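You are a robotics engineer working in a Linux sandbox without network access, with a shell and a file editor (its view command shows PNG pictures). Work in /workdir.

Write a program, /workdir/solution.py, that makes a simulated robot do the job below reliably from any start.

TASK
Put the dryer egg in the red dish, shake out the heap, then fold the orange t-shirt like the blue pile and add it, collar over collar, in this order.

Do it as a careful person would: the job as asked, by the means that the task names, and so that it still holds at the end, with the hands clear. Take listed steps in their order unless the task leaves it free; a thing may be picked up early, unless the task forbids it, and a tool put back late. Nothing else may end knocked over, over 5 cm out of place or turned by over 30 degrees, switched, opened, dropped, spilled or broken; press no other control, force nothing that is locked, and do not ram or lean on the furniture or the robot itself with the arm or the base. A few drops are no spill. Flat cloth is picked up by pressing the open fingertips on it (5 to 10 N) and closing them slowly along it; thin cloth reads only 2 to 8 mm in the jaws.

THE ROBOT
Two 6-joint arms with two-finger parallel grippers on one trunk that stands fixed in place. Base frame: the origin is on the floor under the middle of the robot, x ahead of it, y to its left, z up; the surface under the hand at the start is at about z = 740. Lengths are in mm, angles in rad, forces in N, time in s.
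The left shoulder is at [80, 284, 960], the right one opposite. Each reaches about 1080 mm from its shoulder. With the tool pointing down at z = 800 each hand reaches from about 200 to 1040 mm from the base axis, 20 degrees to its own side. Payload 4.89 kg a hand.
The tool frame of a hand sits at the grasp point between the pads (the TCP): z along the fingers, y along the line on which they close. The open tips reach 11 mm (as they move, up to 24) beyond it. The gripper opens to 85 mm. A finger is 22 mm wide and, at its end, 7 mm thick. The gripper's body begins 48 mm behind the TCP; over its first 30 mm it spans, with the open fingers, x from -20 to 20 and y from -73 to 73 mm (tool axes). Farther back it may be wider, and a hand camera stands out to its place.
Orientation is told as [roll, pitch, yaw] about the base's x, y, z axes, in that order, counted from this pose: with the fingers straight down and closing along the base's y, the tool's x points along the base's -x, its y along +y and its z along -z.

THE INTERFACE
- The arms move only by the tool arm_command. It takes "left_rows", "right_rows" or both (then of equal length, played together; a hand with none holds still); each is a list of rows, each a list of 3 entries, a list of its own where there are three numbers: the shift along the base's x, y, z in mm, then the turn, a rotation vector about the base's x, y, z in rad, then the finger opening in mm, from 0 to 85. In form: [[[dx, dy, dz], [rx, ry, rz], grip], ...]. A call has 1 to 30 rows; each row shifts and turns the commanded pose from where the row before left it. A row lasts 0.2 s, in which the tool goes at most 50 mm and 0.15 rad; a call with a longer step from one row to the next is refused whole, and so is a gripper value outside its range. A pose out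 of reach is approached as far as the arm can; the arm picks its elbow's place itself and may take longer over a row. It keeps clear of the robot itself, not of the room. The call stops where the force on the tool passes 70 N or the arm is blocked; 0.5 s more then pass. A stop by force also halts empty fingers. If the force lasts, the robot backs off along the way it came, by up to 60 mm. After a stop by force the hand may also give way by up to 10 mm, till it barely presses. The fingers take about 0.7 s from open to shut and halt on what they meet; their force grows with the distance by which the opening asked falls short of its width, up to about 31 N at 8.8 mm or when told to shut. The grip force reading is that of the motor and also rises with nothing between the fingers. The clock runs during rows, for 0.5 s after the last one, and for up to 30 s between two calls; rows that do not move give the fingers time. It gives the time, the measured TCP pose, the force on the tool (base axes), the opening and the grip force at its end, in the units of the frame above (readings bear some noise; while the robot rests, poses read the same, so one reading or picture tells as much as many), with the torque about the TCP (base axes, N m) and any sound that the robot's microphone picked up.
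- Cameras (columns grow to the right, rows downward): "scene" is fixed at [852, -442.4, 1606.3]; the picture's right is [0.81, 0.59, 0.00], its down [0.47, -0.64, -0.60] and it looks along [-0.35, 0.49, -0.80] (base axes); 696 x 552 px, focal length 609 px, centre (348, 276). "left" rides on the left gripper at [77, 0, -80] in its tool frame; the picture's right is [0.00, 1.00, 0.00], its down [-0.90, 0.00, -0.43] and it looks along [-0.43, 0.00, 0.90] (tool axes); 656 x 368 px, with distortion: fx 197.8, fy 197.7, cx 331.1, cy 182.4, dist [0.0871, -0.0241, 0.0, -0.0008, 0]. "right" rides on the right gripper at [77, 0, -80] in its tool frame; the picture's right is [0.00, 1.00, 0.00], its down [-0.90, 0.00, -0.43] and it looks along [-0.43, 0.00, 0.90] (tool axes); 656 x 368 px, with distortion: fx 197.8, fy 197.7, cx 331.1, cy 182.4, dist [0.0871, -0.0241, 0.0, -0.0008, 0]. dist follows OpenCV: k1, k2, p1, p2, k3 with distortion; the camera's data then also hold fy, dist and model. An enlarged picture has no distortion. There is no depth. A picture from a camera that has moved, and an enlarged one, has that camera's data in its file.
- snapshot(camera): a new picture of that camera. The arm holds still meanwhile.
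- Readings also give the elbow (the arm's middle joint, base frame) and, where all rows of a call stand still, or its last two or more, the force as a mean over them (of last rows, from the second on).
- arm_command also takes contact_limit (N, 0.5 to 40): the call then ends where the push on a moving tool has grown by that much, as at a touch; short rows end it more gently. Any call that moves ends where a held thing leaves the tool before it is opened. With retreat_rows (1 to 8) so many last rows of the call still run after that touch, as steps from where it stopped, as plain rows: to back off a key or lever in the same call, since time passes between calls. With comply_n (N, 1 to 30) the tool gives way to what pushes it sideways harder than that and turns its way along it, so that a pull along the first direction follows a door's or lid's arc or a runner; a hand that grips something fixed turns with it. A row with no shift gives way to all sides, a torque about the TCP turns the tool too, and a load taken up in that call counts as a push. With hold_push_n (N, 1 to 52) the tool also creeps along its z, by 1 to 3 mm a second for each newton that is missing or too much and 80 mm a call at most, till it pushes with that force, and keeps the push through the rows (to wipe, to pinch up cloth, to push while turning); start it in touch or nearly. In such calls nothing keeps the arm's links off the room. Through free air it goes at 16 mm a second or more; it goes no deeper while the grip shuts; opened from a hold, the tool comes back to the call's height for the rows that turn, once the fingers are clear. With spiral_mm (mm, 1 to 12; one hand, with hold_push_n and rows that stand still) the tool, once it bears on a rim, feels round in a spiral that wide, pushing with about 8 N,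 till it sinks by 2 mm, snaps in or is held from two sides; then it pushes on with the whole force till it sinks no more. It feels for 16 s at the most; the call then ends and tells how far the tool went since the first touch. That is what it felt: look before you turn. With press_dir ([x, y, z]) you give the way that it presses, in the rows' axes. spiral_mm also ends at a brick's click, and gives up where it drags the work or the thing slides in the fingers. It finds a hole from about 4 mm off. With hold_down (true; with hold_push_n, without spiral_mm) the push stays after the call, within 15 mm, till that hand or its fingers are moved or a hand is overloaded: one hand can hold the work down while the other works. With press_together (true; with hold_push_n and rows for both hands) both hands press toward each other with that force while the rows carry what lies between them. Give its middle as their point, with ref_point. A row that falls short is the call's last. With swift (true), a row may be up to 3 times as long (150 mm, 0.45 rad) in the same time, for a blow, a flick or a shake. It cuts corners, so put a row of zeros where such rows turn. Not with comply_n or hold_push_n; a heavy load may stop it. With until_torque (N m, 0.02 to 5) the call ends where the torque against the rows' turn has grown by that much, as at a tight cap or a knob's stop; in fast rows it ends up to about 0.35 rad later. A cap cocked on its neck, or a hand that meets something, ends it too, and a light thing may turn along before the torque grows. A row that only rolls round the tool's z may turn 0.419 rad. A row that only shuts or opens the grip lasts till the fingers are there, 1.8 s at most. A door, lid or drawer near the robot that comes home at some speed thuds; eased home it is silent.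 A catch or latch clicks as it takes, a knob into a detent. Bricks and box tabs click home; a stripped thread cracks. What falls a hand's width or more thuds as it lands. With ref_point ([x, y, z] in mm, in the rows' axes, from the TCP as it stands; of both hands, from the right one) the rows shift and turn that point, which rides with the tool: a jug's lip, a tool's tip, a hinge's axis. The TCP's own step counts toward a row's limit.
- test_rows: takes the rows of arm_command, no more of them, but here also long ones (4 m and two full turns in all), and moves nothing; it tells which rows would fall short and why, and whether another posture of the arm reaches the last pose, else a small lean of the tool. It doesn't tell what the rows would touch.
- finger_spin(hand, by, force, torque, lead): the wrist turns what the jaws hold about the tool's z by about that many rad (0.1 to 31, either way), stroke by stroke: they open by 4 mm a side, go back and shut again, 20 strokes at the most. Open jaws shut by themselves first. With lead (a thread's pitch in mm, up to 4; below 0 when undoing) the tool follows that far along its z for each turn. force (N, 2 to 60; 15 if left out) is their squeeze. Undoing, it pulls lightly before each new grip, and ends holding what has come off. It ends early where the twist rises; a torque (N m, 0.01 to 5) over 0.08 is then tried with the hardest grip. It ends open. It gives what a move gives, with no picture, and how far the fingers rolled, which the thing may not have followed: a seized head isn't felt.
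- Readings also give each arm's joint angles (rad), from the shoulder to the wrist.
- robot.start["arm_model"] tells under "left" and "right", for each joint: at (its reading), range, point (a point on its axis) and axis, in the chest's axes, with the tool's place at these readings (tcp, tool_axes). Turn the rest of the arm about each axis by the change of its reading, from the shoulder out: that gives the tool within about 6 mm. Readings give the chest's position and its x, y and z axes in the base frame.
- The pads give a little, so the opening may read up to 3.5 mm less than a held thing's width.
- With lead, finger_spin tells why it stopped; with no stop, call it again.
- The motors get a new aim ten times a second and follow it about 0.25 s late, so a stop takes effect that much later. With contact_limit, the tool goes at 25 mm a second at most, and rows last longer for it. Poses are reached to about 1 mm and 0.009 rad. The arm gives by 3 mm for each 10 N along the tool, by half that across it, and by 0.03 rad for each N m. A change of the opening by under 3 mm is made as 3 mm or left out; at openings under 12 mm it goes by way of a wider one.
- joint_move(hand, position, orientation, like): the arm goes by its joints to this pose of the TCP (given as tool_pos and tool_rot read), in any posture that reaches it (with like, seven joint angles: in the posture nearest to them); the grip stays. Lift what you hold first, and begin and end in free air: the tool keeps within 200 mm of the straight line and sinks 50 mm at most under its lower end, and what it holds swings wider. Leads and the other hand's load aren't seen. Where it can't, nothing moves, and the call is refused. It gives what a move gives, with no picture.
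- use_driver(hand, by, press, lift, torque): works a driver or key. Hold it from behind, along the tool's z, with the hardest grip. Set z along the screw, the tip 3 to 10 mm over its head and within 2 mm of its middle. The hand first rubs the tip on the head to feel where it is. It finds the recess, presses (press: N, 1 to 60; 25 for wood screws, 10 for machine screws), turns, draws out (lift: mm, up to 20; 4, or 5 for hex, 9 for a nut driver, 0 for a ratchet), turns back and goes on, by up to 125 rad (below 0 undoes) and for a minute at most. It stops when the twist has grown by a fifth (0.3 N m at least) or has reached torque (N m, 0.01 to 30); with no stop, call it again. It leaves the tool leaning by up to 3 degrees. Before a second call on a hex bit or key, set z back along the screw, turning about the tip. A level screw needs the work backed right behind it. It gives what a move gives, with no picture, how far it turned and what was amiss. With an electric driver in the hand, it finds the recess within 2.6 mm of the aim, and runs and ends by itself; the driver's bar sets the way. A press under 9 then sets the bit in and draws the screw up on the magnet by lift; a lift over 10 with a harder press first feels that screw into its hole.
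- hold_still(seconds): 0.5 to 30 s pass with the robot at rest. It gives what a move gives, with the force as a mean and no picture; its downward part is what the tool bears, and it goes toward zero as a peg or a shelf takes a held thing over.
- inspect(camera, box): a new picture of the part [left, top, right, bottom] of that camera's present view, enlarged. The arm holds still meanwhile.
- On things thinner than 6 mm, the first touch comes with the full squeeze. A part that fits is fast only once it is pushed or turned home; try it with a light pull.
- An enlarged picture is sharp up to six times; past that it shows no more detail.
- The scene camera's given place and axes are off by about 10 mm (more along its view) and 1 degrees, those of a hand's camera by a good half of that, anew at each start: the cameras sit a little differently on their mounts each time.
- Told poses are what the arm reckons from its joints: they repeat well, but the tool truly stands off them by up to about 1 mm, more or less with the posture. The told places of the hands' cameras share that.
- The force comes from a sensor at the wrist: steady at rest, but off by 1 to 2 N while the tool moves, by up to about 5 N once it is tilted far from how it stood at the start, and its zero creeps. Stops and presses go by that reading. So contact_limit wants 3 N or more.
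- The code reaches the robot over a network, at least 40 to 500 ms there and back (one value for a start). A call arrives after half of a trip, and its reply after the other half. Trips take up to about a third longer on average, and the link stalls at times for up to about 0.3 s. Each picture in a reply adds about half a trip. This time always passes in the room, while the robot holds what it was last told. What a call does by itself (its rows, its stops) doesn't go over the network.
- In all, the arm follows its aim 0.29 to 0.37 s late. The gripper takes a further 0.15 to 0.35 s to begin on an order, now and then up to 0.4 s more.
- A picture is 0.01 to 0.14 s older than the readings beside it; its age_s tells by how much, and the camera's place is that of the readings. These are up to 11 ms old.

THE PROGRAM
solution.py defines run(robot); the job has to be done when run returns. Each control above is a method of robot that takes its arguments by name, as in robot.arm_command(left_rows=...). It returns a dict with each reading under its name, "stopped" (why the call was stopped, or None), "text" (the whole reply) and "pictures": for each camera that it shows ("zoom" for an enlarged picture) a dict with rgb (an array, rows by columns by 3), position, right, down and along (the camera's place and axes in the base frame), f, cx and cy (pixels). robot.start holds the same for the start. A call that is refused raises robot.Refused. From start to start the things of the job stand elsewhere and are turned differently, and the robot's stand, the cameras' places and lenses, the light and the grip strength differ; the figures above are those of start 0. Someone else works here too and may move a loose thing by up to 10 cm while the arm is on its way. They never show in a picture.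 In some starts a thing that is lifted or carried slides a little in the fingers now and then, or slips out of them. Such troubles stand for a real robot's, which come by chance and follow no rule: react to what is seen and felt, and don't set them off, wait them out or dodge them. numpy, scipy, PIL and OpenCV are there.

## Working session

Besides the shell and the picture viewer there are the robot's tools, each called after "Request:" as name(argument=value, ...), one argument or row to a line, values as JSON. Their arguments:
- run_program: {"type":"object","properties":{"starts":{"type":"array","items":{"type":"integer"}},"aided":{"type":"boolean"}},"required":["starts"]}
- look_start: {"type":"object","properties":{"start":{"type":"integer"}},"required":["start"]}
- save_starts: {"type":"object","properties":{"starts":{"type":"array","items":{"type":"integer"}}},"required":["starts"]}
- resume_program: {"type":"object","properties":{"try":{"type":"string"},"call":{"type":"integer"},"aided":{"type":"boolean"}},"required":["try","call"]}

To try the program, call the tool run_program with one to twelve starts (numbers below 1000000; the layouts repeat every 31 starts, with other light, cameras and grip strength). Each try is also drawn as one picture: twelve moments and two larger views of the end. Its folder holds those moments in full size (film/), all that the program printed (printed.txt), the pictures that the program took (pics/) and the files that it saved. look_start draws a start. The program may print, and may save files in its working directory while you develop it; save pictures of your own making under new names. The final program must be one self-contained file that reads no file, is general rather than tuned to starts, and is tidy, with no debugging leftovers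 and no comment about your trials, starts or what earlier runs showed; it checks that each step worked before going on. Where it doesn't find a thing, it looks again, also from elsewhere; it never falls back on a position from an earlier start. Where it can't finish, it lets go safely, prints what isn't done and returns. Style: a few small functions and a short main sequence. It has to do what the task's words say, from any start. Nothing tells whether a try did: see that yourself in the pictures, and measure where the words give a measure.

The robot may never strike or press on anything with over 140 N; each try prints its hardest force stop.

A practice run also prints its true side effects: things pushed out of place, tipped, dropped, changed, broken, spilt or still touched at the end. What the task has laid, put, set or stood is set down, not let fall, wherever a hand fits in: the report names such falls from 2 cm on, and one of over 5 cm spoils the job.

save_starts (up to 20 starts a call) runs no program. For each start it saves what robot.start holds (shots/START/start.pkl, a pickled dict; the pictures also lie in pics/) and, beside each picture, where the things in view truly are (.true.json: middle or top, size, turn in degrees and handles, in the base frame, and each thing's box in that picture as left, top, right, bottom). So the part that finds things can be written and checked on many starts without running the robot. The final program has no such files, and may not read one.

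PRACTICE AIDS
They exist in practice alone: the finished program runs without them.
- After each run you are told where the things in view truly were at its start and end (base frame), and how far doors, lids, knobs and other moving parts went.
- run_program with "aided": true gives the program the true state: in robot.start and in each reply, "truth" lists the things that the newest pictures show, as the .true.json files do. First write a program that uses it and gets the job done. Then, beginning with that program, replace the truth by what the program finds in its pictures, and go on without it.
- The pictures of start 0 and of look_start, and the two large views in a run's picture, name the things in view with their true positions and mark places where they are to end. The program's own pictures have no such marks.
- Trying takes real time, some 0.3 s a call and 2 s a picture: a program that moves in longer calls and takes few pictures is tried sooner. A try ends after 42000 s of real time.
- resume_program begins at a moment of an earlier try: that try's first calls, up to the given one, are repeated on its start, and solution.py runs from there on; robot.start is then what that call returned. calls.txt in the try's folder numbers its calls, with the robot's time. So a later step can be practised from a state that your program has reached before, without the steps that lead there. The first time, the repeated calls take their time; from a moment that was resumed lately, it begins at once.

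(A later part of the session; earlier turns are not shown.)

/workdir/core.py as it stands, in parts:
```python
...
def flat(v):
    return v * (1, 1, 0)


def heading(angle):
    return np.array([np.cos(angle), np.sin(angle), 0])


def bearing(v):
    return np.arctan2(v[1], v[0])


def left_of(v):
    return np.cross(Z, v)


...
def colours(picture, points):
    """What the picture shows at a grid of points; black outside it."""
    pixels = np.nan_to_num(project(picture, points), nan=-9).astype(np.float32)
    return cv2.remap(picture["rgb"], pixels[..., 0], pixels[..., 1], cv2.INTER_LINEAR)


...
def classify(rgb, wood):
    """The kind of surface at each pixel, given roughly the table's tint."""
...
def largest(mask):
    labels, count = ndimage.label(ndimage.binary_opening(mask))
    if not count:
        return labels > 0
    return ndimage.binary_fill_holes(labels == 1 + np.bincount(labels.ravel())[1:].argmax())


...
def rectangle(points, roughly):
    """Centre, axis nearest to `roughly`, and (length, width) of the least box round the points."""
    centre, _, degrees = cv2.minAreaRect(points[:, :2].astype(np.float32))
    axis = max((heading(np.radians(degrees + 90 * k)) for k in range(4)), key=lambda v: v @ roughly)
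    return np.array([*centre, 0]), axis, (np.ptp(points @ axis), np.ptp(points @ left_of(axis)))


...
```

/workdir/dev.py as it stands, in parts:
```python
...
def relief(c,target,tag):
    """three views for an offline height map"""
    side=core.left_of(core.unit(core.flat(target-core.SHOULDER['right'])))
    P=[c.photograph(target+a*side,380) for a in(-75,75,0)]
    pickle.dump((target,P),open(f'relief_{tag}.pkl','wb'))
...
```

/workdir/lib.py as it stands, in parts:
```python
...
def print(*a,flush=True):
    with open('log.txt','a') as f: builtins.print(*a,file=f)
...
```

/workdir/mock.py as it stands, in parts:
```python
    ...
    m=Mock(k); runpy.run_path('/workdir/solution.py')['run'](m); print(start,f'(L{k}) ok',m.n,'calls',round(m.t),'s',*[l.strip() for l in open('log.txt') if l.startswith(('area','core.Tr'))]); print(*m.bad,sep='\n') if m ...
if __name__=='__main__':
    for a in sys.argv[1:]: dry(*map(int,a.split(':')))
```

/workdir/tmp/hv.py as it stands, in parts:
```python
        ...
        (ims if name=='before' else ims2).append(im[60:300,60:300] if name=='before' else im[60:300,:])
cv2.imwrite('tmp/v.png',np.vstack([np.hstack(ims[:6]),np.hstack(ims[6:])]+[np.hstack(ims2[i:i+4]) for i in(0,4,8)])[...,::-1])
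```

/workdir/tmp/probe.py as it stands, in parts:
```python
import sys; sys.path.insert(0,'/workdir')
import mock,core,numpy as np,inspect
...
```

```bash
cd /workdir; cat > mont.py <<'E'
"""python mont.py RUNS name[:k],name SIZE SPAN COLS : plan views by the stage that took them"""
import sys,glob,cv2,numpy as np,re,pickle
sys.path.insert(0,'/workdir'); import core
runs=sorted([r for p in sys.argv[1].split(',') for r in glob.glob('runs/'+p)],key=lambda f:[int(x) for x in re.findall(r'\d+',f)])
cols=sys.argv[2].split(','); S=int(sys.argv[3]); span=float(sys.argv[4]); n=int(sys.argv[5]); L=[]
for r in runs:
    row=[]
    for c in cols:
        nm,k=(c.split(':')+['-1'])[:2]
        try: f=sorted(glob.glob(f'{r}/top_*_{nm}*_4.pkl'))[int(k)]
        except IndexError: row.append(np.zeros((S,S,3),np.uint8)); continue
        o,step,rgb=pickle.load(open(f,'rb')); m=core.largest(core.classify(rgb,np.array([.19,.31]))==core.SHIRT)
        v,u=np.nonzero(m) if m.any() else (np.array([len(m)/2]),)*2; cv,cu=(v.min()+v.max())/2,(u.min()+u.max())/2; k=span/step/S
        im=cv2.warpAffine(rgb,np.array([[k,0,cu-k*S/2],[0,k,cv-k*S/2]]),(S,S),flags=cv2.INTER_CUBIC|cv2.WARP_INVERSE_MAP)
        for ax,cc in((0,cv),(1,cu)):
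            for w in range(-1500,1500,100):
                p=int(((o[ax]-w)/step-cc)/k+S/2)
                if 0<=p<S:
                    if ax==0: im[p,::7]=(0,0,255); cv2.putText(im,str(w),(1,p-2),0,0.33,(0,0,255),1)
                    else: im[::7,p]=(0,0,255); cv2.putText(im,str(w),(p+1,10),0,0.33,(0,0,255),1)
        t=r[5:].replace('_start',':')+' '+nm[:9]; cv2.putText(im,t,(30,S-5),0,0.45,(0,0,0),3); cv2.putText(im,t,(30,S-5),0,0.45,(0,255,0),1); row.append(im)
    if any(x.any() for x in row): L+=row
while len(L)%n: L.append(L[0]*0)
cv2.imwrite('tmp/v.png',np.vstack([np.hstack(L[i:i+n]) for i in range(0,len(L),n)])[...,::-1])
E
python mont.py '018_*' fold_in_half:0,add_to_pile,end 320 470 6; cut -c1-250 runs/018_start128/log.txt | head -32; grep -n "fold_in_half" runs/018_start142/log.txt | cut -c1-220
```

```text
1 [3.9|3] travel<survey<P L[ 506  315 1180] r[-0.0, 0.25, 0.0] w85.1 F[0.7 0.2 0.4] R[ 505 -315 1179] r[-0.0, 0.25, -0.0] w85.1 F[-0.6 -1.2  0.3] 
4 [6.5|7] travel<survey<P L[ 493  315 1179] r[-0.0, -0.3, 0.0] w85.1 F[ 0.   0.7 -0.2] R[ 492 -315 1179] r[0.0, -0.3, 0.0] w85.1 F[ 0.3  0.2 -0.3] 
7 [10.7|12] travel<photograph<find<put_egg_in_dish<P L[ 330  580 1065] r[-0.0, -0.0, -0.8] w85.1 F[ 0.4 -0.6  0.5] R[ 292 -738 1029] r[0.0, 0.0, -0.94] w85.1 F[-0.8 -0.5  0.1] 
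9 [12.9|14] travel<photograph<find<put_egg_in_dish<P L[ 330  580 1065] r[-0.0, 0.0, -0.8] w85.1 F[ 0.4 -0.3  0.8] R[ 336 -588  920] r[-0.0, 0.0, -0.55] w85.1 F[-0.4 -0.2  0.4] 
11 [17.5|18] put_egg_in_dish<P R[ 311 -560  814] r[0.08, -0.05, 1.65] w85.1 F[-0.4 -0.9  0.4] 
12 [20.1|20] put_egg_in_dish<P R[ 311 -560  770] r[0.08, -0.05, 1.65] w85.1 F[-0.6 -0.7  0.6] 
13 [21.9|21] put_egg_in_dish<P R[ 311 -560  770] r[0.08, -0.05, 1.65] w44.5 F[-0.1 -0.6  1. ] 
14 [23.5|23] set_egg_down<put_egg_in_dish<P R[ 301 -629  817] r[0.05, -0.03, 1.95] w44.5 F[-0.3 -0.3 -0.2]  right hand out of reach, approached as far as the arm can: row 4 (row 4: joint 6 at its end (1 is at the shoulder); short by 7.0 mm and 0.035 
15 [26.5|26] back_off<P R[ 301 -629  770] r[0.05, -0.03, 1.95] w44.5 F[-0.6  0.   2. ] stopped in row 1 (right hand): the force on the tool changed by as much as was asked; the commanded pose now lies on the row's line, as far along as the tool got
16 [28.1|28] let_go<back_off<P L[ 330  580 1064] r[-0.0, 0.0, -0.8] w56.3 F[0.5 0.2 0.2] R[ 301 -629  770] r[0.05, -0.03, 1.95] w56.0 F[-0.4 -0.3  0.2] 
17 [29.3|28] let_go<back_off<P L[ 330  580 1134] r[-0.0, 0.0, -0.8] w56.3 F[0.1 0.5 0.1] R[ 302 -630  840] r[0.05, -0.03, 1.95] w56.0 F[-0.4 -0.1  0.1] 
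18 [34.6|32] travel<photograph<find<put_egg_in_dish<P L[ 330  580 1064] r[-0.0, 0.0, -0.8] w56.3 F[0.3 0.4 0.6] R[ 297 -728 1029] r[-0.0, 0.0, -0.91] w84.8 F[-0.1 -0.1  0.2] 
20 [36.9|34] travel<photograph<find<put_egg_in_dish<P L[ 330  580 1064] r[-0.0, 0.0, -0.8] w56.3 F[0.3 0.1 0.5] R[ 340 -577  920] r[0.0, -0.0, -0.51] w84.8 F[-0.4 -0.4  0. ] 
22 [38.5|36] travel<photograph<find<put_egg_in_dish<P L[ 330  580 1064] r[-0.0, 0.0, -0.8] w56.3 F[0.2 0.1 0.6] R[ 330 -656  921] r[0.0, 0.0, -0.71] w84.8 F[-0.3 -0.5 -0.1] 
24 [40.7|38] put_egg_in_dish<P R[ 303 -629  816] r[-0.0, 0.0, -1.16] w84.8 F[ 0.1 -0.8 -0.1] 
25 [43.2|40] put_egg_in_dish<P R[ 303 -630  780] r[-0.0, 0.0, -1.15] w85.1 F[0.3 0.2 2.8] stopped in row 9 (right hand): the force on the tool changed by as much as was asked; the commanded pose now lies on the row's line, as far along as the tool go
26 [45.8|43] let_go<back_off<P L[ 330  580 1064] r[-0.0, 0.0, -0.8] w56.3 F[ 0.1 -0.1  0.6] R[ 305 -630  786] r[-0.01, -0.01, -1.15] w53.5 F[ 2.6  3.7 17.5] 
27 [46.8|44] let_go<back_off<P L[ 330  580 1091] r[-0.0, 0.0, -0.8] w56.3 F[ 0.2  0.4 -0.1] R[ 303 -629  808] r[0.0, 0.0, -1.15] w56.8 F[-0.4 -0.5 -0.6] stopped in row 1 (right hand): the held thing left the tool; the commanded pose is now the measur
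Traceback (most recent call last):
  File "/workdir/core.py", line 447, in persist
    return step(self, *args)
  File "solution.py", line 24, in g
    def g(c): return f(c,*a,**k)
                     ~^^^^^^^^^^
  File "/workdir/core.py", line 549, in put_egg_in_dish
    cell.move({"right": pose(egg + 6 * Z, yaw, grip=85)}, pace=5, contact_limit=6)
    ~~~~~~~~~^^^^^^^^^^^^^^^^^^^^^^^^^^^^^^^^^^^^^^^^^^^^^^^^^^^^^^^^^^^^^^^^^^^^^
  File "/workdir/core.py", line 328, in move
    self.reach(*map(within_reach, steps), **options)
    ~~~~~~~~~~^^^^^^^^^^^^^^^^^^^^^^^^^^^^^^^^^^^^^^
  File "/workdir/core.py", line 324, in reach
    raise Trouble(reason)
91:102 [214.3|1118] travel<photograph<find<fold_in_half<P L[ 331  578 1065] r[0.0, 0.0, -0.8] w30.0 F[ 0.2  0.5 -0.3] R[ 472  -61 1258] r[0.0, 0.0, 0.71] w84.7 F[ 0.   0.  -0.1] 
93:104 [218.5|1122] travel<pinch<fold<fold_in_half<P L[291  67 892] r[0.0, 0.01, -1.58] w48.0 F[-0.4  0.4 -0.3] R[308 -77 893] r[0.0, 0.0, 1.56] w48.0 F[0.1 0.6 0.4] 
94:105 [220.1|1126] pinch<fold<fold_in_half<P L[292  67 787] r[0.0, 0.0, -1.58] w48.0 F[0.2 0.3 0.3] R[308 -76 789] r[0.0, 0.0, 1.56] w48.0 F[0.2 0.1 0.6] 
95:106 [221.4|1140] pinch<fold<fold_in_half<P L[292  67 765] r[0.01, 0.0, -1.58] w48.5 F[0.5 1.3 8. ] R[309 -76 765] r[-0.0, 0.0, 1.56] w48.5 F[-0.2 -0.4  6.1] 
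96:107 [227.4|1246] pinch<fold<fold_in_half<P L[294  66 768] r[0.01, -0.0, -1.58] w7.2 F[ 4.3  0.2 16.1] R[310 -76 768] r[-0.0, -0.0, 1.56] w4.1 F[ 1.6  0.7 11.5] 
97:108 [229.0|1274] fold<fold_in_half<P L[351  66 860] r[0.0, 0.0, -1.59] w0.0 F[ 0.   0.1 -0.5] R[362 -77 852] r[0.0, 0.0, 1.56] w3.6 F[-0.9  0.6 -0.1] stopped in row 4 (left hand): the held thing left the tool; the com
101:112 [240.0|1383] travel<photograph<find<fold_in_half<P L[ 329  580 1063] r[0.0, -0.0, -0.8] w55.9 F[-0.3  0.3 -0.2] R[ 478  -24 1255] r[0.0, 0.0, 0.76] w85.2 F[-0.2  0.5 -0.1] 
103:114 [244.2|1387] travel<pinch<fold<fold_in_half<P L[304  60 891] r[0.0, 0.01, -1.57] w48.0 F[-0.1  0.3 -0.3] R[307 -86 891] r[0.0, -0.0, 1.57] w48.5 F[-0.1  0.1  0.6] 
104:115 [245.8|1391] pinch<fold<fold_in_half<P L[304  60 786] r[-0.0, 0.0, -1.57] w48.0 F[0.1 0.5 0.2] R[308 -86 785] r[0.0, -0.0, 1.57] w48.5 F[0.2 0.3 0.5] 
105:116 [247.1|1407] pinch<fold<fold_in_half<P L[305  60 764] r[0.01, 0.0, -1.57] w48.7 F[0.5 1.  8.6] R[309 -86 764] r[-0.01, -0.0, 1.57] w49.2 F[ 1.5 -0.4 10.1] 
106:117 [248.2|1423] pinch<fold<fold_in_half<P L[305  60 764] r[0.01, 0.0, -1.57] w48.7 F[0.7 1.2 8.6] R[308 -86 764] r[-0.01, -0.0, 1.57] w49.2 F[ 1.1 -0.9  9.6] 
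107:118 [249.4|1439] pinch<fold<fold_in_half<P L[304  60 765] r[0.01, 0.0, -1.57] w48.5 F[0.3 1.  7.6] R[308 -86 764] r[-0.01, -0.0, 1.57] w48.7 F[ 0.4 -0.8  7.7] 
108:119 [251.8|1478] pinch<fold<fold_in_half<P L[306  59 767] r[0.01, -0.0, -1.57] w4.3 F[ 1.4  0.1 15.3] R[310 -85 768] r[-0.01, -0.0, 1.57] w4.1 F[ 1.3  0.4 15.6] 
109:120 [256.2|1529] fold<fold_in_half<P L[691  60 778] r[-0.35, 0.0, -1.57] w4.1 F[ 0.  -0.2  2.2] R[688 -86 778] r[0.35, 0.0, 1.57] w4.1 F[-1.1  0.2  1.5] 
110:121 [258.0|1545] let_go<fold<fold_in_half<P L[710  60 778] r[-0.35, 0.0, -1.57] w40.1 F[ 0.2 -0.3  0.7] R[708 -86 777] r[0.35, 0.0, 1.57] w40.1 F[-1.   0.3 -0.4] 
111:122 [259.4|1554] let_go<fold<fold_in_half<P L[719  60 846] r[-0.35, 0.0, -1.57] w40.1 F[ 0.1 -0.3  0.7] R[717 -86 846] r[0.35, 0.0, 1.57] w40.1 F[-0.7  0.3 -0.8] 
```

View /workdir/tmp/v.png

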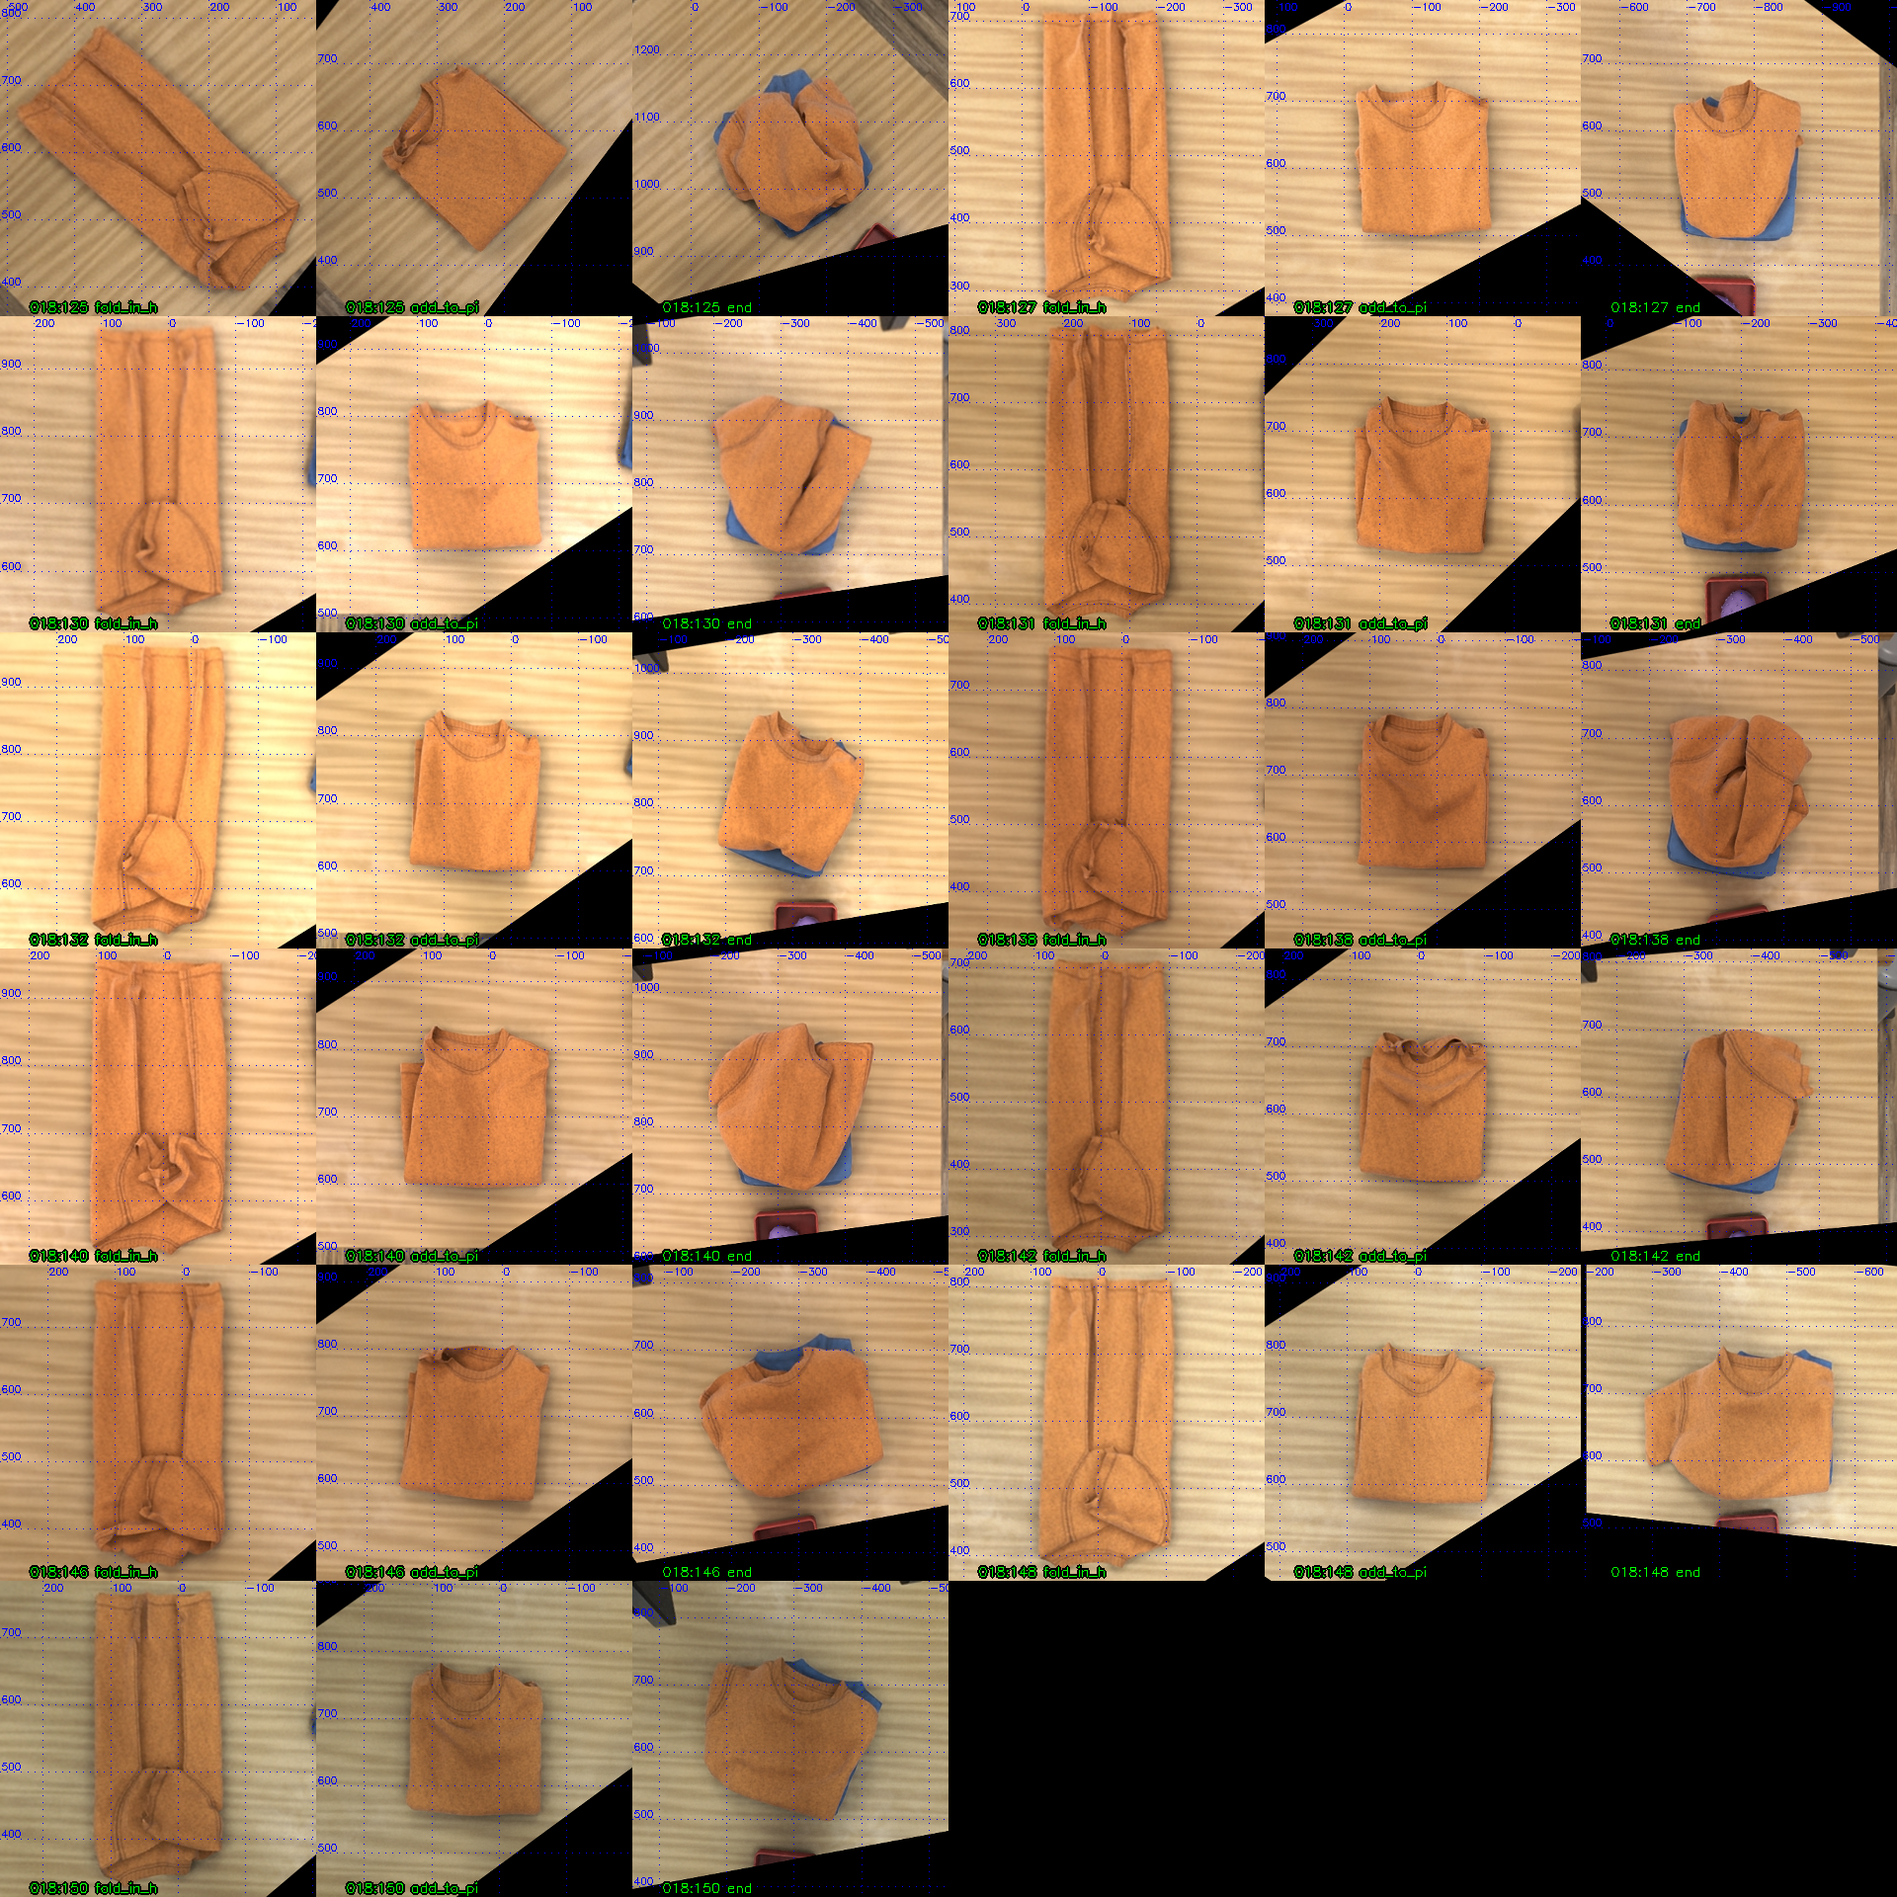

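```bash
cd /workdir; python - <<'E'
import cv2,glob,numpy as np,sys
sys.path.insert(0,'.'); import core
ims=[]
L=[f'018_start{s}' for s in (127,130,131,132,138,140,146,148,150)]
F=[sorted(glob.glob(f'runs/{r}/pics/*scene.png'))[-1] for r in L]+[f for s in (107,120,123) for f in sorted(glob.glob(f'runs/016_start{s}/pics/*scene.png'))[-2:]]
for f in F:
    im=cv2.imread(f); rgb=im[...,::-1]
    m=core.largest(core.classify(rgb,np.array([.19,.31]))==core.SHIRT); v,u=np.nonzero(m)
    cv,cu=(int(v.mean()),int(u.mean())) if len(v) else (276,348)
    c=cv2.warpAffine(im,np.array([[.65,0,cu-.65*190],[0,.65,cv-.65*190]]),(380,380),flags=cv2.INTER_CUBIC|cv2.WARP_INVERSE_MAP)
    cv2.putText(c,f[5:18],(5,15),0,0.5,(0,255,0),1); ims.append(c)
cv2.imwrite('tmp/v2.png',np.vstack([np.hstack(ims[i:i+5]) for i in(0,5,10)]))
E
for s in 127 130 131 132 148; do grep "add_to_pile" runs/018_start$s/log.txt | grep -v travel | cut -c1-140 | sed 's/<add_to_pile<P//'; echo; done
```

```text
122 [242.2|1263] pinch R[ 510 -121  785] r[0.0, 0.0, 1.6] w50.0 F[ 0.  -0.6  0.3] 
123 [243.3|1271] pinch R[ 512 -121  763] r[-0.01, 0.0, 1.6] w50.8 F[ 0.6 -1.1  8. ] 
124 [245.4|1307] pinch R[ 513 -120  767] r[-0.01, -0.0, 1.59] w4.1 F[ 2.8 -0.5 16.4] 
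125 [250.3|1372] add_to_pile<P R[ 629 -783 1013] r[-0.0, 0.0, 1.54] w3.5 F[ 0.2 -0.5 -0.8] 
127 [253.7|1424] add_to_pile<P R[ 454 -776  815] r[-0.4, -0.0, 1.53] w3.5 F[ 1.1 -0.5  1.7] 
128 [255.2|1446] let_go R[ 436 -775  815] r[-0.4, -0.0, 1.53] w35.9 F[1.1 0.1 0.2] 
129 [256.4|1460] let_go R[ 426 -775  882] r[-0.4, 0.0, 1.53] w35.6 F[-0.6 -0.9 -0.1] 

122 [296.4|1398] pinch R[606  13 786] r[0.01, -0.0, 1.61] w49.9 F[0.6 0.8 0.5] 
123 [298.0|1416] pinch R[607  13 764] r[-0.0, -0.0, 1.61] w50.3 F[0.6 1.3 6.1] 
124 [300.6|1455] pinch R[631  14 767] r[-0.0, -0.0, 1.61] w6.2 F[-3.6  0.5 13.8] 
125 [305.4|1506] add_to_pile<P R[ 894 -327 1021] r[-0.0, -0.0, 1.4] w4.7 F[ 1.   1.7 -1. ] 
127 [309.5|1546] add_to_pile<P R[ 715 -294  816] r[-0.4, -0.0, 1.39] w4.7 F[ 1.1 -0.2  1.7] 
128 [311.6|1568] let_go R[ 698 -292  815] r[-0.4, -0.0, 1.39] w35.9 F[0.2 0.1 0.3] 
129 [313.1|1576] let_go R[ 688 -290  883] r[-0.4, -0.0, 1.39] w35.9 F[0.9 0.  0.1] 

121 [230.3|1239] pinch R[536 140 784] r[-0.0, 0.0, 1.53] w60.5 F[ 0.2 -0.7  0.2] 
122 [231.6|1252] pinch R[537 141 762] r[-0.01, 0.0, 1.54] w61.1 F[ 0.1 -2.2  7.2] 
123 [234.5|1302] pinch R[566 141 768] r[-0.0, -0.0, 1.54] w6.3 F[-4.6 -1.1 19.4] 
124 [238.9|1367] add_to_pile<P R[ 724 -192 1002] r[-0.0, -0.0, 1.57] w4.8 F[ 0.1 -0.2 -0.6] 
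126 [242.8|1433] add_to_pile<P R[ 558 -194  815] r[-0.4, -0.0, 1.56] w4.8 F[ 1.4  0.7 -0.1] 
127 [244.3|1454] let_go R[ 540 -194  815] r[-0.4, -0.0, 1.56] w35.7 F[ 0.7  0.2 -1. ] 
128 [245.5|1462] let_go R[ 530 -194  883] r[-0.4, -0.0, 1.56] w35.7 F[ 0.7  0.2 -1.3] 

125 [242.8|1297] pinch R[639  57 788] r[0.0, -0.0, 1.52] w44.4 F[0.4 0.2 0.3] 
126 [243.9|1307] pinch R[639  58 767] r[-0.0, -0.0, 1.52] w44.4 F[-0.2 -1.6  7. ] 
127 [247.3|1372] pinch R[640  58 768] r[-0.01, -0.0, 1.52] w6.8 F[ 1.2 -0.1  8.2] 
128 [251.8|1442] add_to_pile<P R[ 897 -321  990] r[-0.0, -0.01, 1.25] w6.0 F[ 0.2  0.  -0.6] 
130 [254.9|1485] add_to_pile<P R[ 752 -272  818] r[-0.4, -0.0, 1.25] w6.0 F[ 0.9 -0.1  2. ] 
131 [256.5|1504] let_go R[ 735 -266  817] r[-0.4, -0.0, 1.25] w36.0 F[0.9 0.1 1.2] 
132 [257.6|1514] let_go R[ 726 -263  885] r[-0.4, -0.0, 1.25] w36.0 F[ 0.3 -0.2  0.2] 

120 [256.3|1230] pinch R[ 676 -110  783] r[0.0, 0.0, -0.04] w70.5 F[ 0.  -0.1  0.7] 
121 [257.6|1244] pinch R[ 677 -109  762] r[0.01, -0.0, -0.04] w71.2 F[-1.5  1.4 10.5] 
122 [258.8|1263] pinch R[ 677 -109  762] r[0.01, -0.01, -0.04] w71.2 F[-1.3  0.8  8.5] 
123 [261.2|1304] pinch R[680 -76 770] r[0.0, -0.01, -0.04] w7.2 F[ 0.1 -6.2 23.5] 
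124 [265.0|1368] add_to_pile<P R[ 648 -413  970] r[0.0, -0.0, 0.02] w6.8 F[-0.3  0.4  0.1] 
126 [268.3|1422] add_to_pile<P R[ 651 -550  818] r[0.4, -0.01, 0.02] w6.8 F[-0.9  0.9  2.4] 
127 [270.0|1449] let_go R[ 651 -568  818] r[0.4, -0.01, 0.02] w36.0 F[-0.3  0.2  1.6] 
128 [271.5|1460] let_go R[ 651 -578  885] r[0.4, 0.0, 0.02] w36.0 F[-1.   0.4  1.7] 
```

View /workdir/tmp/v2.png

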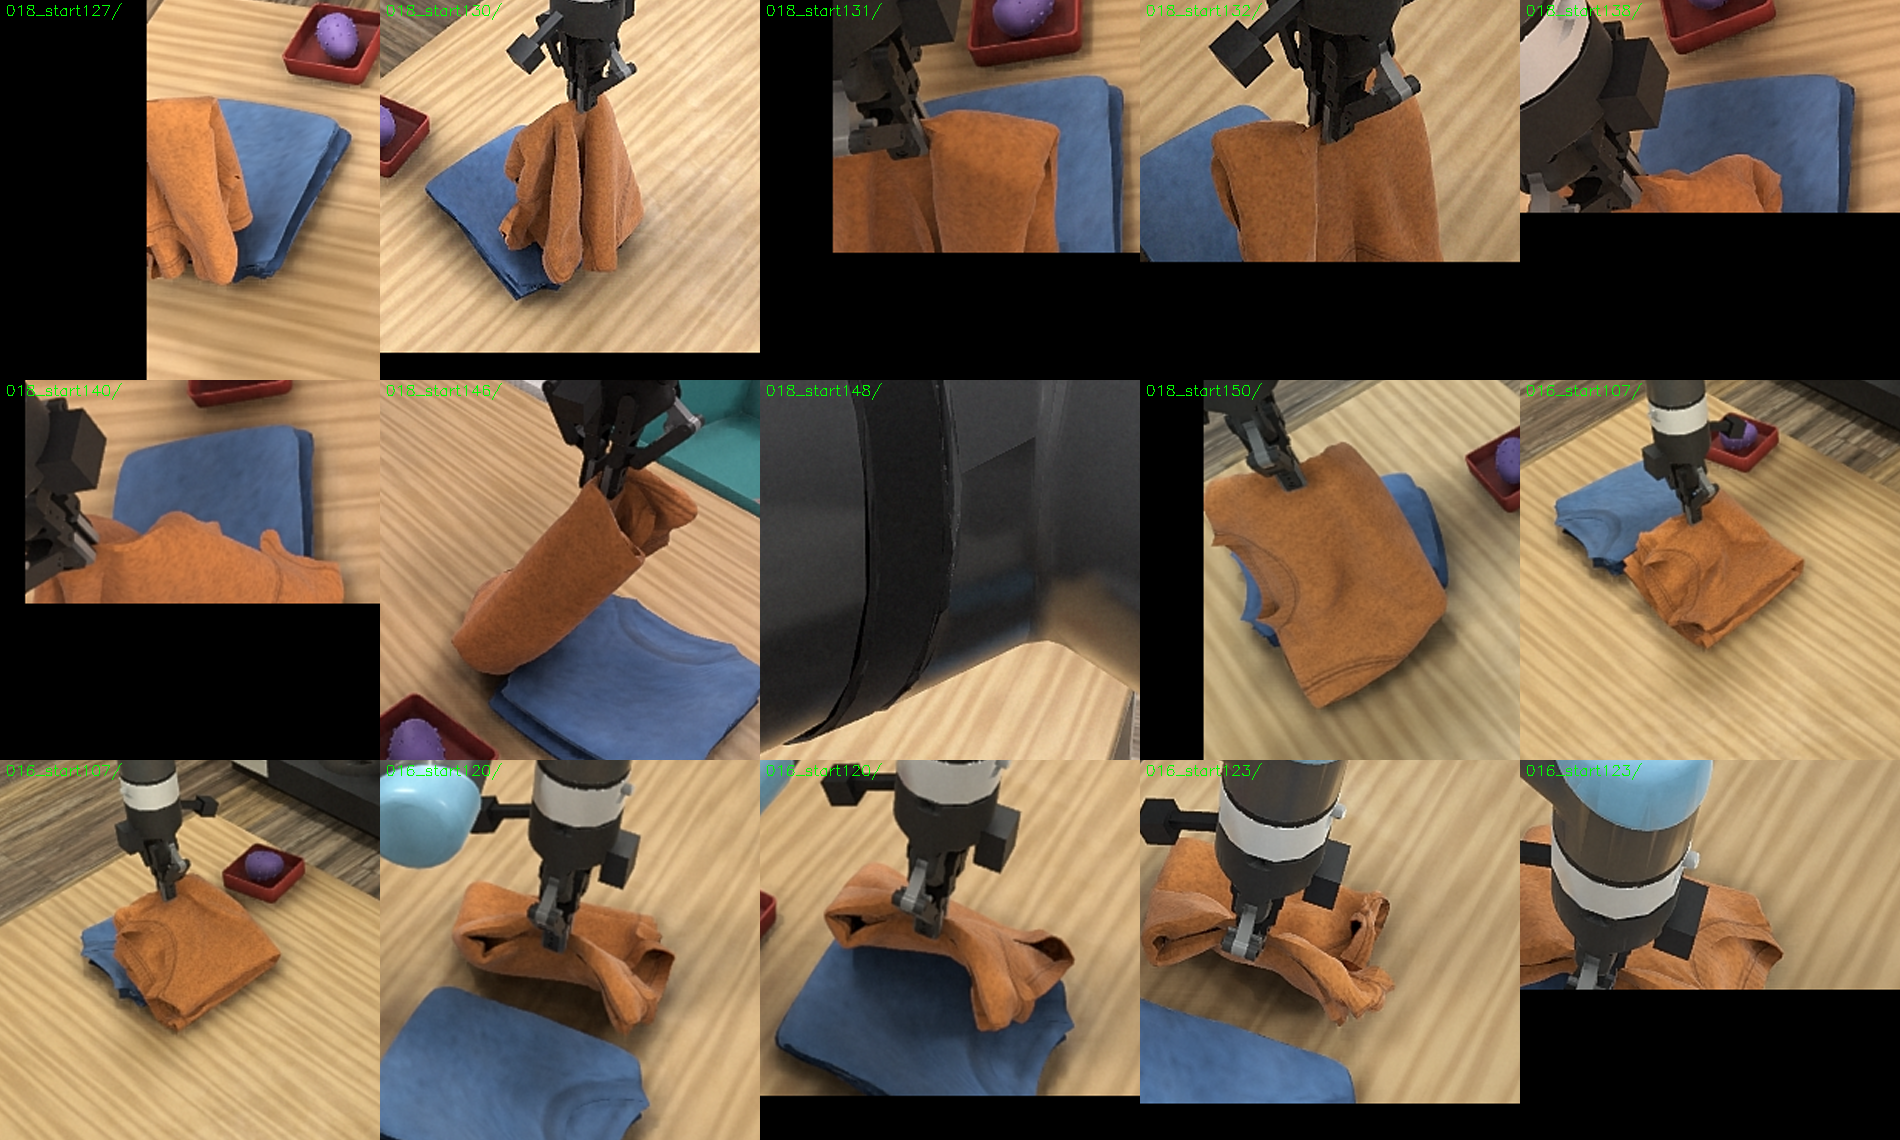

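```bash
cd /workdir; cat > relief.py <<'E'
"""python relief.py RUNS tag,tag SIZE COLS : picture + height map, in the pile's frame for 'end'"""
import sys,glob,cv2,numpy as np,re,pickle,os
sys.path.insert(0,'/workdir'); import core
from core import X,Y,Z
def sweep(f,centre,axis,half,lo,hi,step=1.25):
    target,P=pickle.load(open(f,'rb')); t=np.arange(half,-half,-step)
    G=core.flat(centre)+t[:,None,None]*axis+t[None,:,None]*core.left_of(axis)
    Q=[]
    for p in P:
        g=np.log(p['rgb'].astype(np.float32)+10); g=cv2.GaussianBlur(g,(0,0),0.7); g=g-cv2.GaussianBlur(g,(0,0),6); Q.append(dict(p,rgb=g))
    H=np.arange(lo,hi,1.5); C=[]
    for h in H:
        V=[core.colours(q,G+h*Z) for q in Q]; m=sum(V)/len(V)
        e=sum(((v-m)**2).sum(-1) for v in V); n=sum((v**2).sum(-1) for v in V)
        C.append(cv2.GaussianBlur(e,(0,0),4.5)/(cv2.GaussianBlur(n,(0,0),4.5)+1e-6))
    h=cv2.medianBlur(H[np.argmin(C,0)].astype(np.float32),5)
    return G,h,P
def panel(r,tag,S):
    f=f'{r}/relief_{tag}.pkl'
    if not os.path.exists(f): return None
    target,P=pickle.load(open(f,'rb')); base=0; axis=X; half=260 if tag=='strip' else 150; size=None
    if tag=='end': target,axis,size=pickle.load(open(r+'/pile.pkl','rb')); base=42
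    elif r.split('start')[1] and int(r.split('start')[1])%31==1: axis=core.heading(np.pi/4)
    G,h,P=sweep(f,target,axis,half,-6,base+60,half/120)
    rgb=core.colours(P[2],G+(base+12)*Z); m=core.largest(core.classify(rgb,np.array([.19,.31]))==core.SHIRT)
    inner=core.ndimage.binary_erosion(m,iterations=8); v=h[inner]-base
    col=cv2.applyColorMap(np.clip((h-base)*255/45,0,255).astype(np.uint8),cv2.COLORMAP_TURBO)[...,::-1]*m[...,None]
    txt=f"h {np.percentile(v,5):.0f}/{np.median(v):.0f}/{np.percentile(v,98):.0f} sd {v.std():.1f}"
    ce,ax,sz=core.rectangle(G[m],axis); txt2=f"{sz[0]:.0f}x{sz[1]:.0f} fill {m.sum()*(half/120)**2/sz[0]/sz[1]:.2f}"
    rgb=cv2.resize(rgb,(S,S),interpolation=cv2.INTER_CUBIC); col=cv2.resize(col.astype(np.uint8),(S,S))
    if size is not None:
        k=S/2/half
        cv2.rectangle(rgb,(int(S/2-size[1]/2*k),int(S/2-size[0]/2*k)),(int(S/2+size[1]/2*k),int(S/2+size[0]/2*k)),(0,255,0),1)
        d=G[m]-core.flat(target); L=core.left_of(axis)
        out=[np.percentile(d@u,99.8)-s/2 for u,s in((axis,size[0]),(-axis,size[0]),(L,size[1]),(-L,size[1]))]
        txt2+=" F%+.0f N%+.0f L%+.0f R%+.0f"%tuple(out)+f" {np.degrees(core.bearing(ax)-core.bearing(axis)):+.0f}d"
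    for im,t,y in((rgb,r[5:].replace('_start',':')+' '+tag,14),(col,txt,14),(rgb,txt2,S-5)):
        cv2.putText(im,t,(3,y),0,0.42,(0,0,0),3); cv2.putText(im,t,(3,y),0,0.42,(255,255,255),1)
    print(r[5:],tag,txt,txt2)
    return [rgb,col]
if __name__=='__main__':
    runs=sorted([r for p in sys.argv[1].split(',') for r in glob.glob('runs/'+p)],key=lambda f:[int(x) for x in re.findall(r'\d+',f)])
    S,n=int(sys.argv[3]),int(sys.argv[4]); L=[]
    for r in runs:
        row=[panel(r,t,S) for t in sys.argv[2].split(',')]
        if any(x is not None for x in row):
            for x in row: L+=x or [np.zeros((S,S,3),np.uint8)]*2
    while len(L)%n: L.append(L[0]*0)
    cv2.imwrite('tmp/v.png',np.vstack([np.hstack(L[i:i+n]) for i in range(0,len(L),n)])[...,::-1])
E
time python relief.py '018_*' bundle 320 6; grep "fold_in_half" runs/018_start140/log.txt | cut -c1-200
```

```text
018_start125 bundle h 15/26/36 sd 6.4 235x200 fill 0.89
018_start127 bundle h 10/22/39 sd 7.8 228x199 fill 0.89
018_start130 bundle h 15/27/36 sd 5.5 219x194 fill 0.91
018_start131 bundle h 14/22/33 sd 5.5 229x202 fill 0.89
018_start132 bundle h 10/18/28 sd 4.8 232x187 fill 0.90
018_start138 bundle h 14/26/38 sd 7.4 230x194 fill 0.91
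018_start140 bundle h 14/27/34 sd 7.1 236x219 fill 0.89
018_start142 bundle h 16/24/39 sd 5.8 216x189 fill 0.91
018_start146 bundle h 16/27/42 sd 6.4 232x206 fill 0.89
018_start148 bundle h 15/26/38 sd 6.3 232x206 fill 0.90
018_start150 bundle h 20/28/42 sd 6.6 223x199 fill 0.90
101 [231.2|1087] travel<photograph<find<fold_in_half<P L[ 330  579 1065] r[-0.0, 0.0, -0.8] w40.3 F[0.2 0.1 0. ] R[ 678  -66 1253] r[0.0, -0.1, 0.52] w85.3 F[ 0.9  0.8 -1.3] 
103 [236.2|1091] travel<pinch<fold<fold_in_half<P L[530  94 892] r[0.0, 0.0, -1.57] w48.2 F[ 0.2 -0.2  0.4] R[559 -75 893] r[0.0, 0.0, 1.56] w48.2 F[ 0.3  0.9 -0.2] 
104 [238.6|1093] pinch<fold<fold_in_half<P L[530  93 788] r[0.0, 0.0, -1.57] w48.2 F[-0.4  0.   0.8] R[558 -75 788] r[0.0, 0.0, 1.57] w48.2 F[ 0.2  0.4 -0.1] 
105 [240.0|1101] pinch<fold<fold_in_half<P L[531  93 765] r[0.0, 0.0, -1.57] w48.2 F[-0.1  0.2  5.5] R[559 -75 765] r[-0.0, 0.0, 1.56] w49.0 F[-0.6  0.   4.3] 
106 [242.5|1138] pinch<fold<fold_in_half<P L[532  92 768] r[0.0, -0.0, -1.57] w4.0 F[ 2.7 -1.5 10.1] R[559 -75 768] r[-0.0, 0.0, 1.56] w4.3 F[1.1 1.7 9.8] 
107 [244.7|1176] fold<fold_in_half<P L[380  93 775] r[-0.01, 0.0, -1.57] w3.6 F[ 0.8 -0.6  0.2] R[408 -75 775] r[0.0, 0.01, 1.56] w4.3 F[ 0.2  1.1 -0.6] 
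108 [249.9|1257] fold<fold_in_half<P L[809  93 780] r[-0.36, -0.0, -1.58] w3.2 F[-1.6 -0.3  0.3] R[778 -76 779] r[0.35, 0.0, 1.56] w4.3 F[1.4 0.6 2.2] 
109 [251.6|1282] let_go<fold<fold_in_half<P L[829  93 780] r[-0.36, -0.0, -1.58] w40.3 F[-0.5  0.3 -0.1] R[798 -76 780] r[0.36, 0.0, 1.57] w40.3 F[1.  0.3 1.5] 
110 [253.9|1287] let_go<fold<fold_in_half<P L[834  95 850] r[-0.17, -0.07, -1.56] w40.3 F[-0.7  0.  -0.1] R[805 -77 850] r[0.26, -0.03, 1.56] w40.3 F[0.  0.  1.8] 
real	0m8.426s
user	0m8.149s
sys	0m0.207s
```

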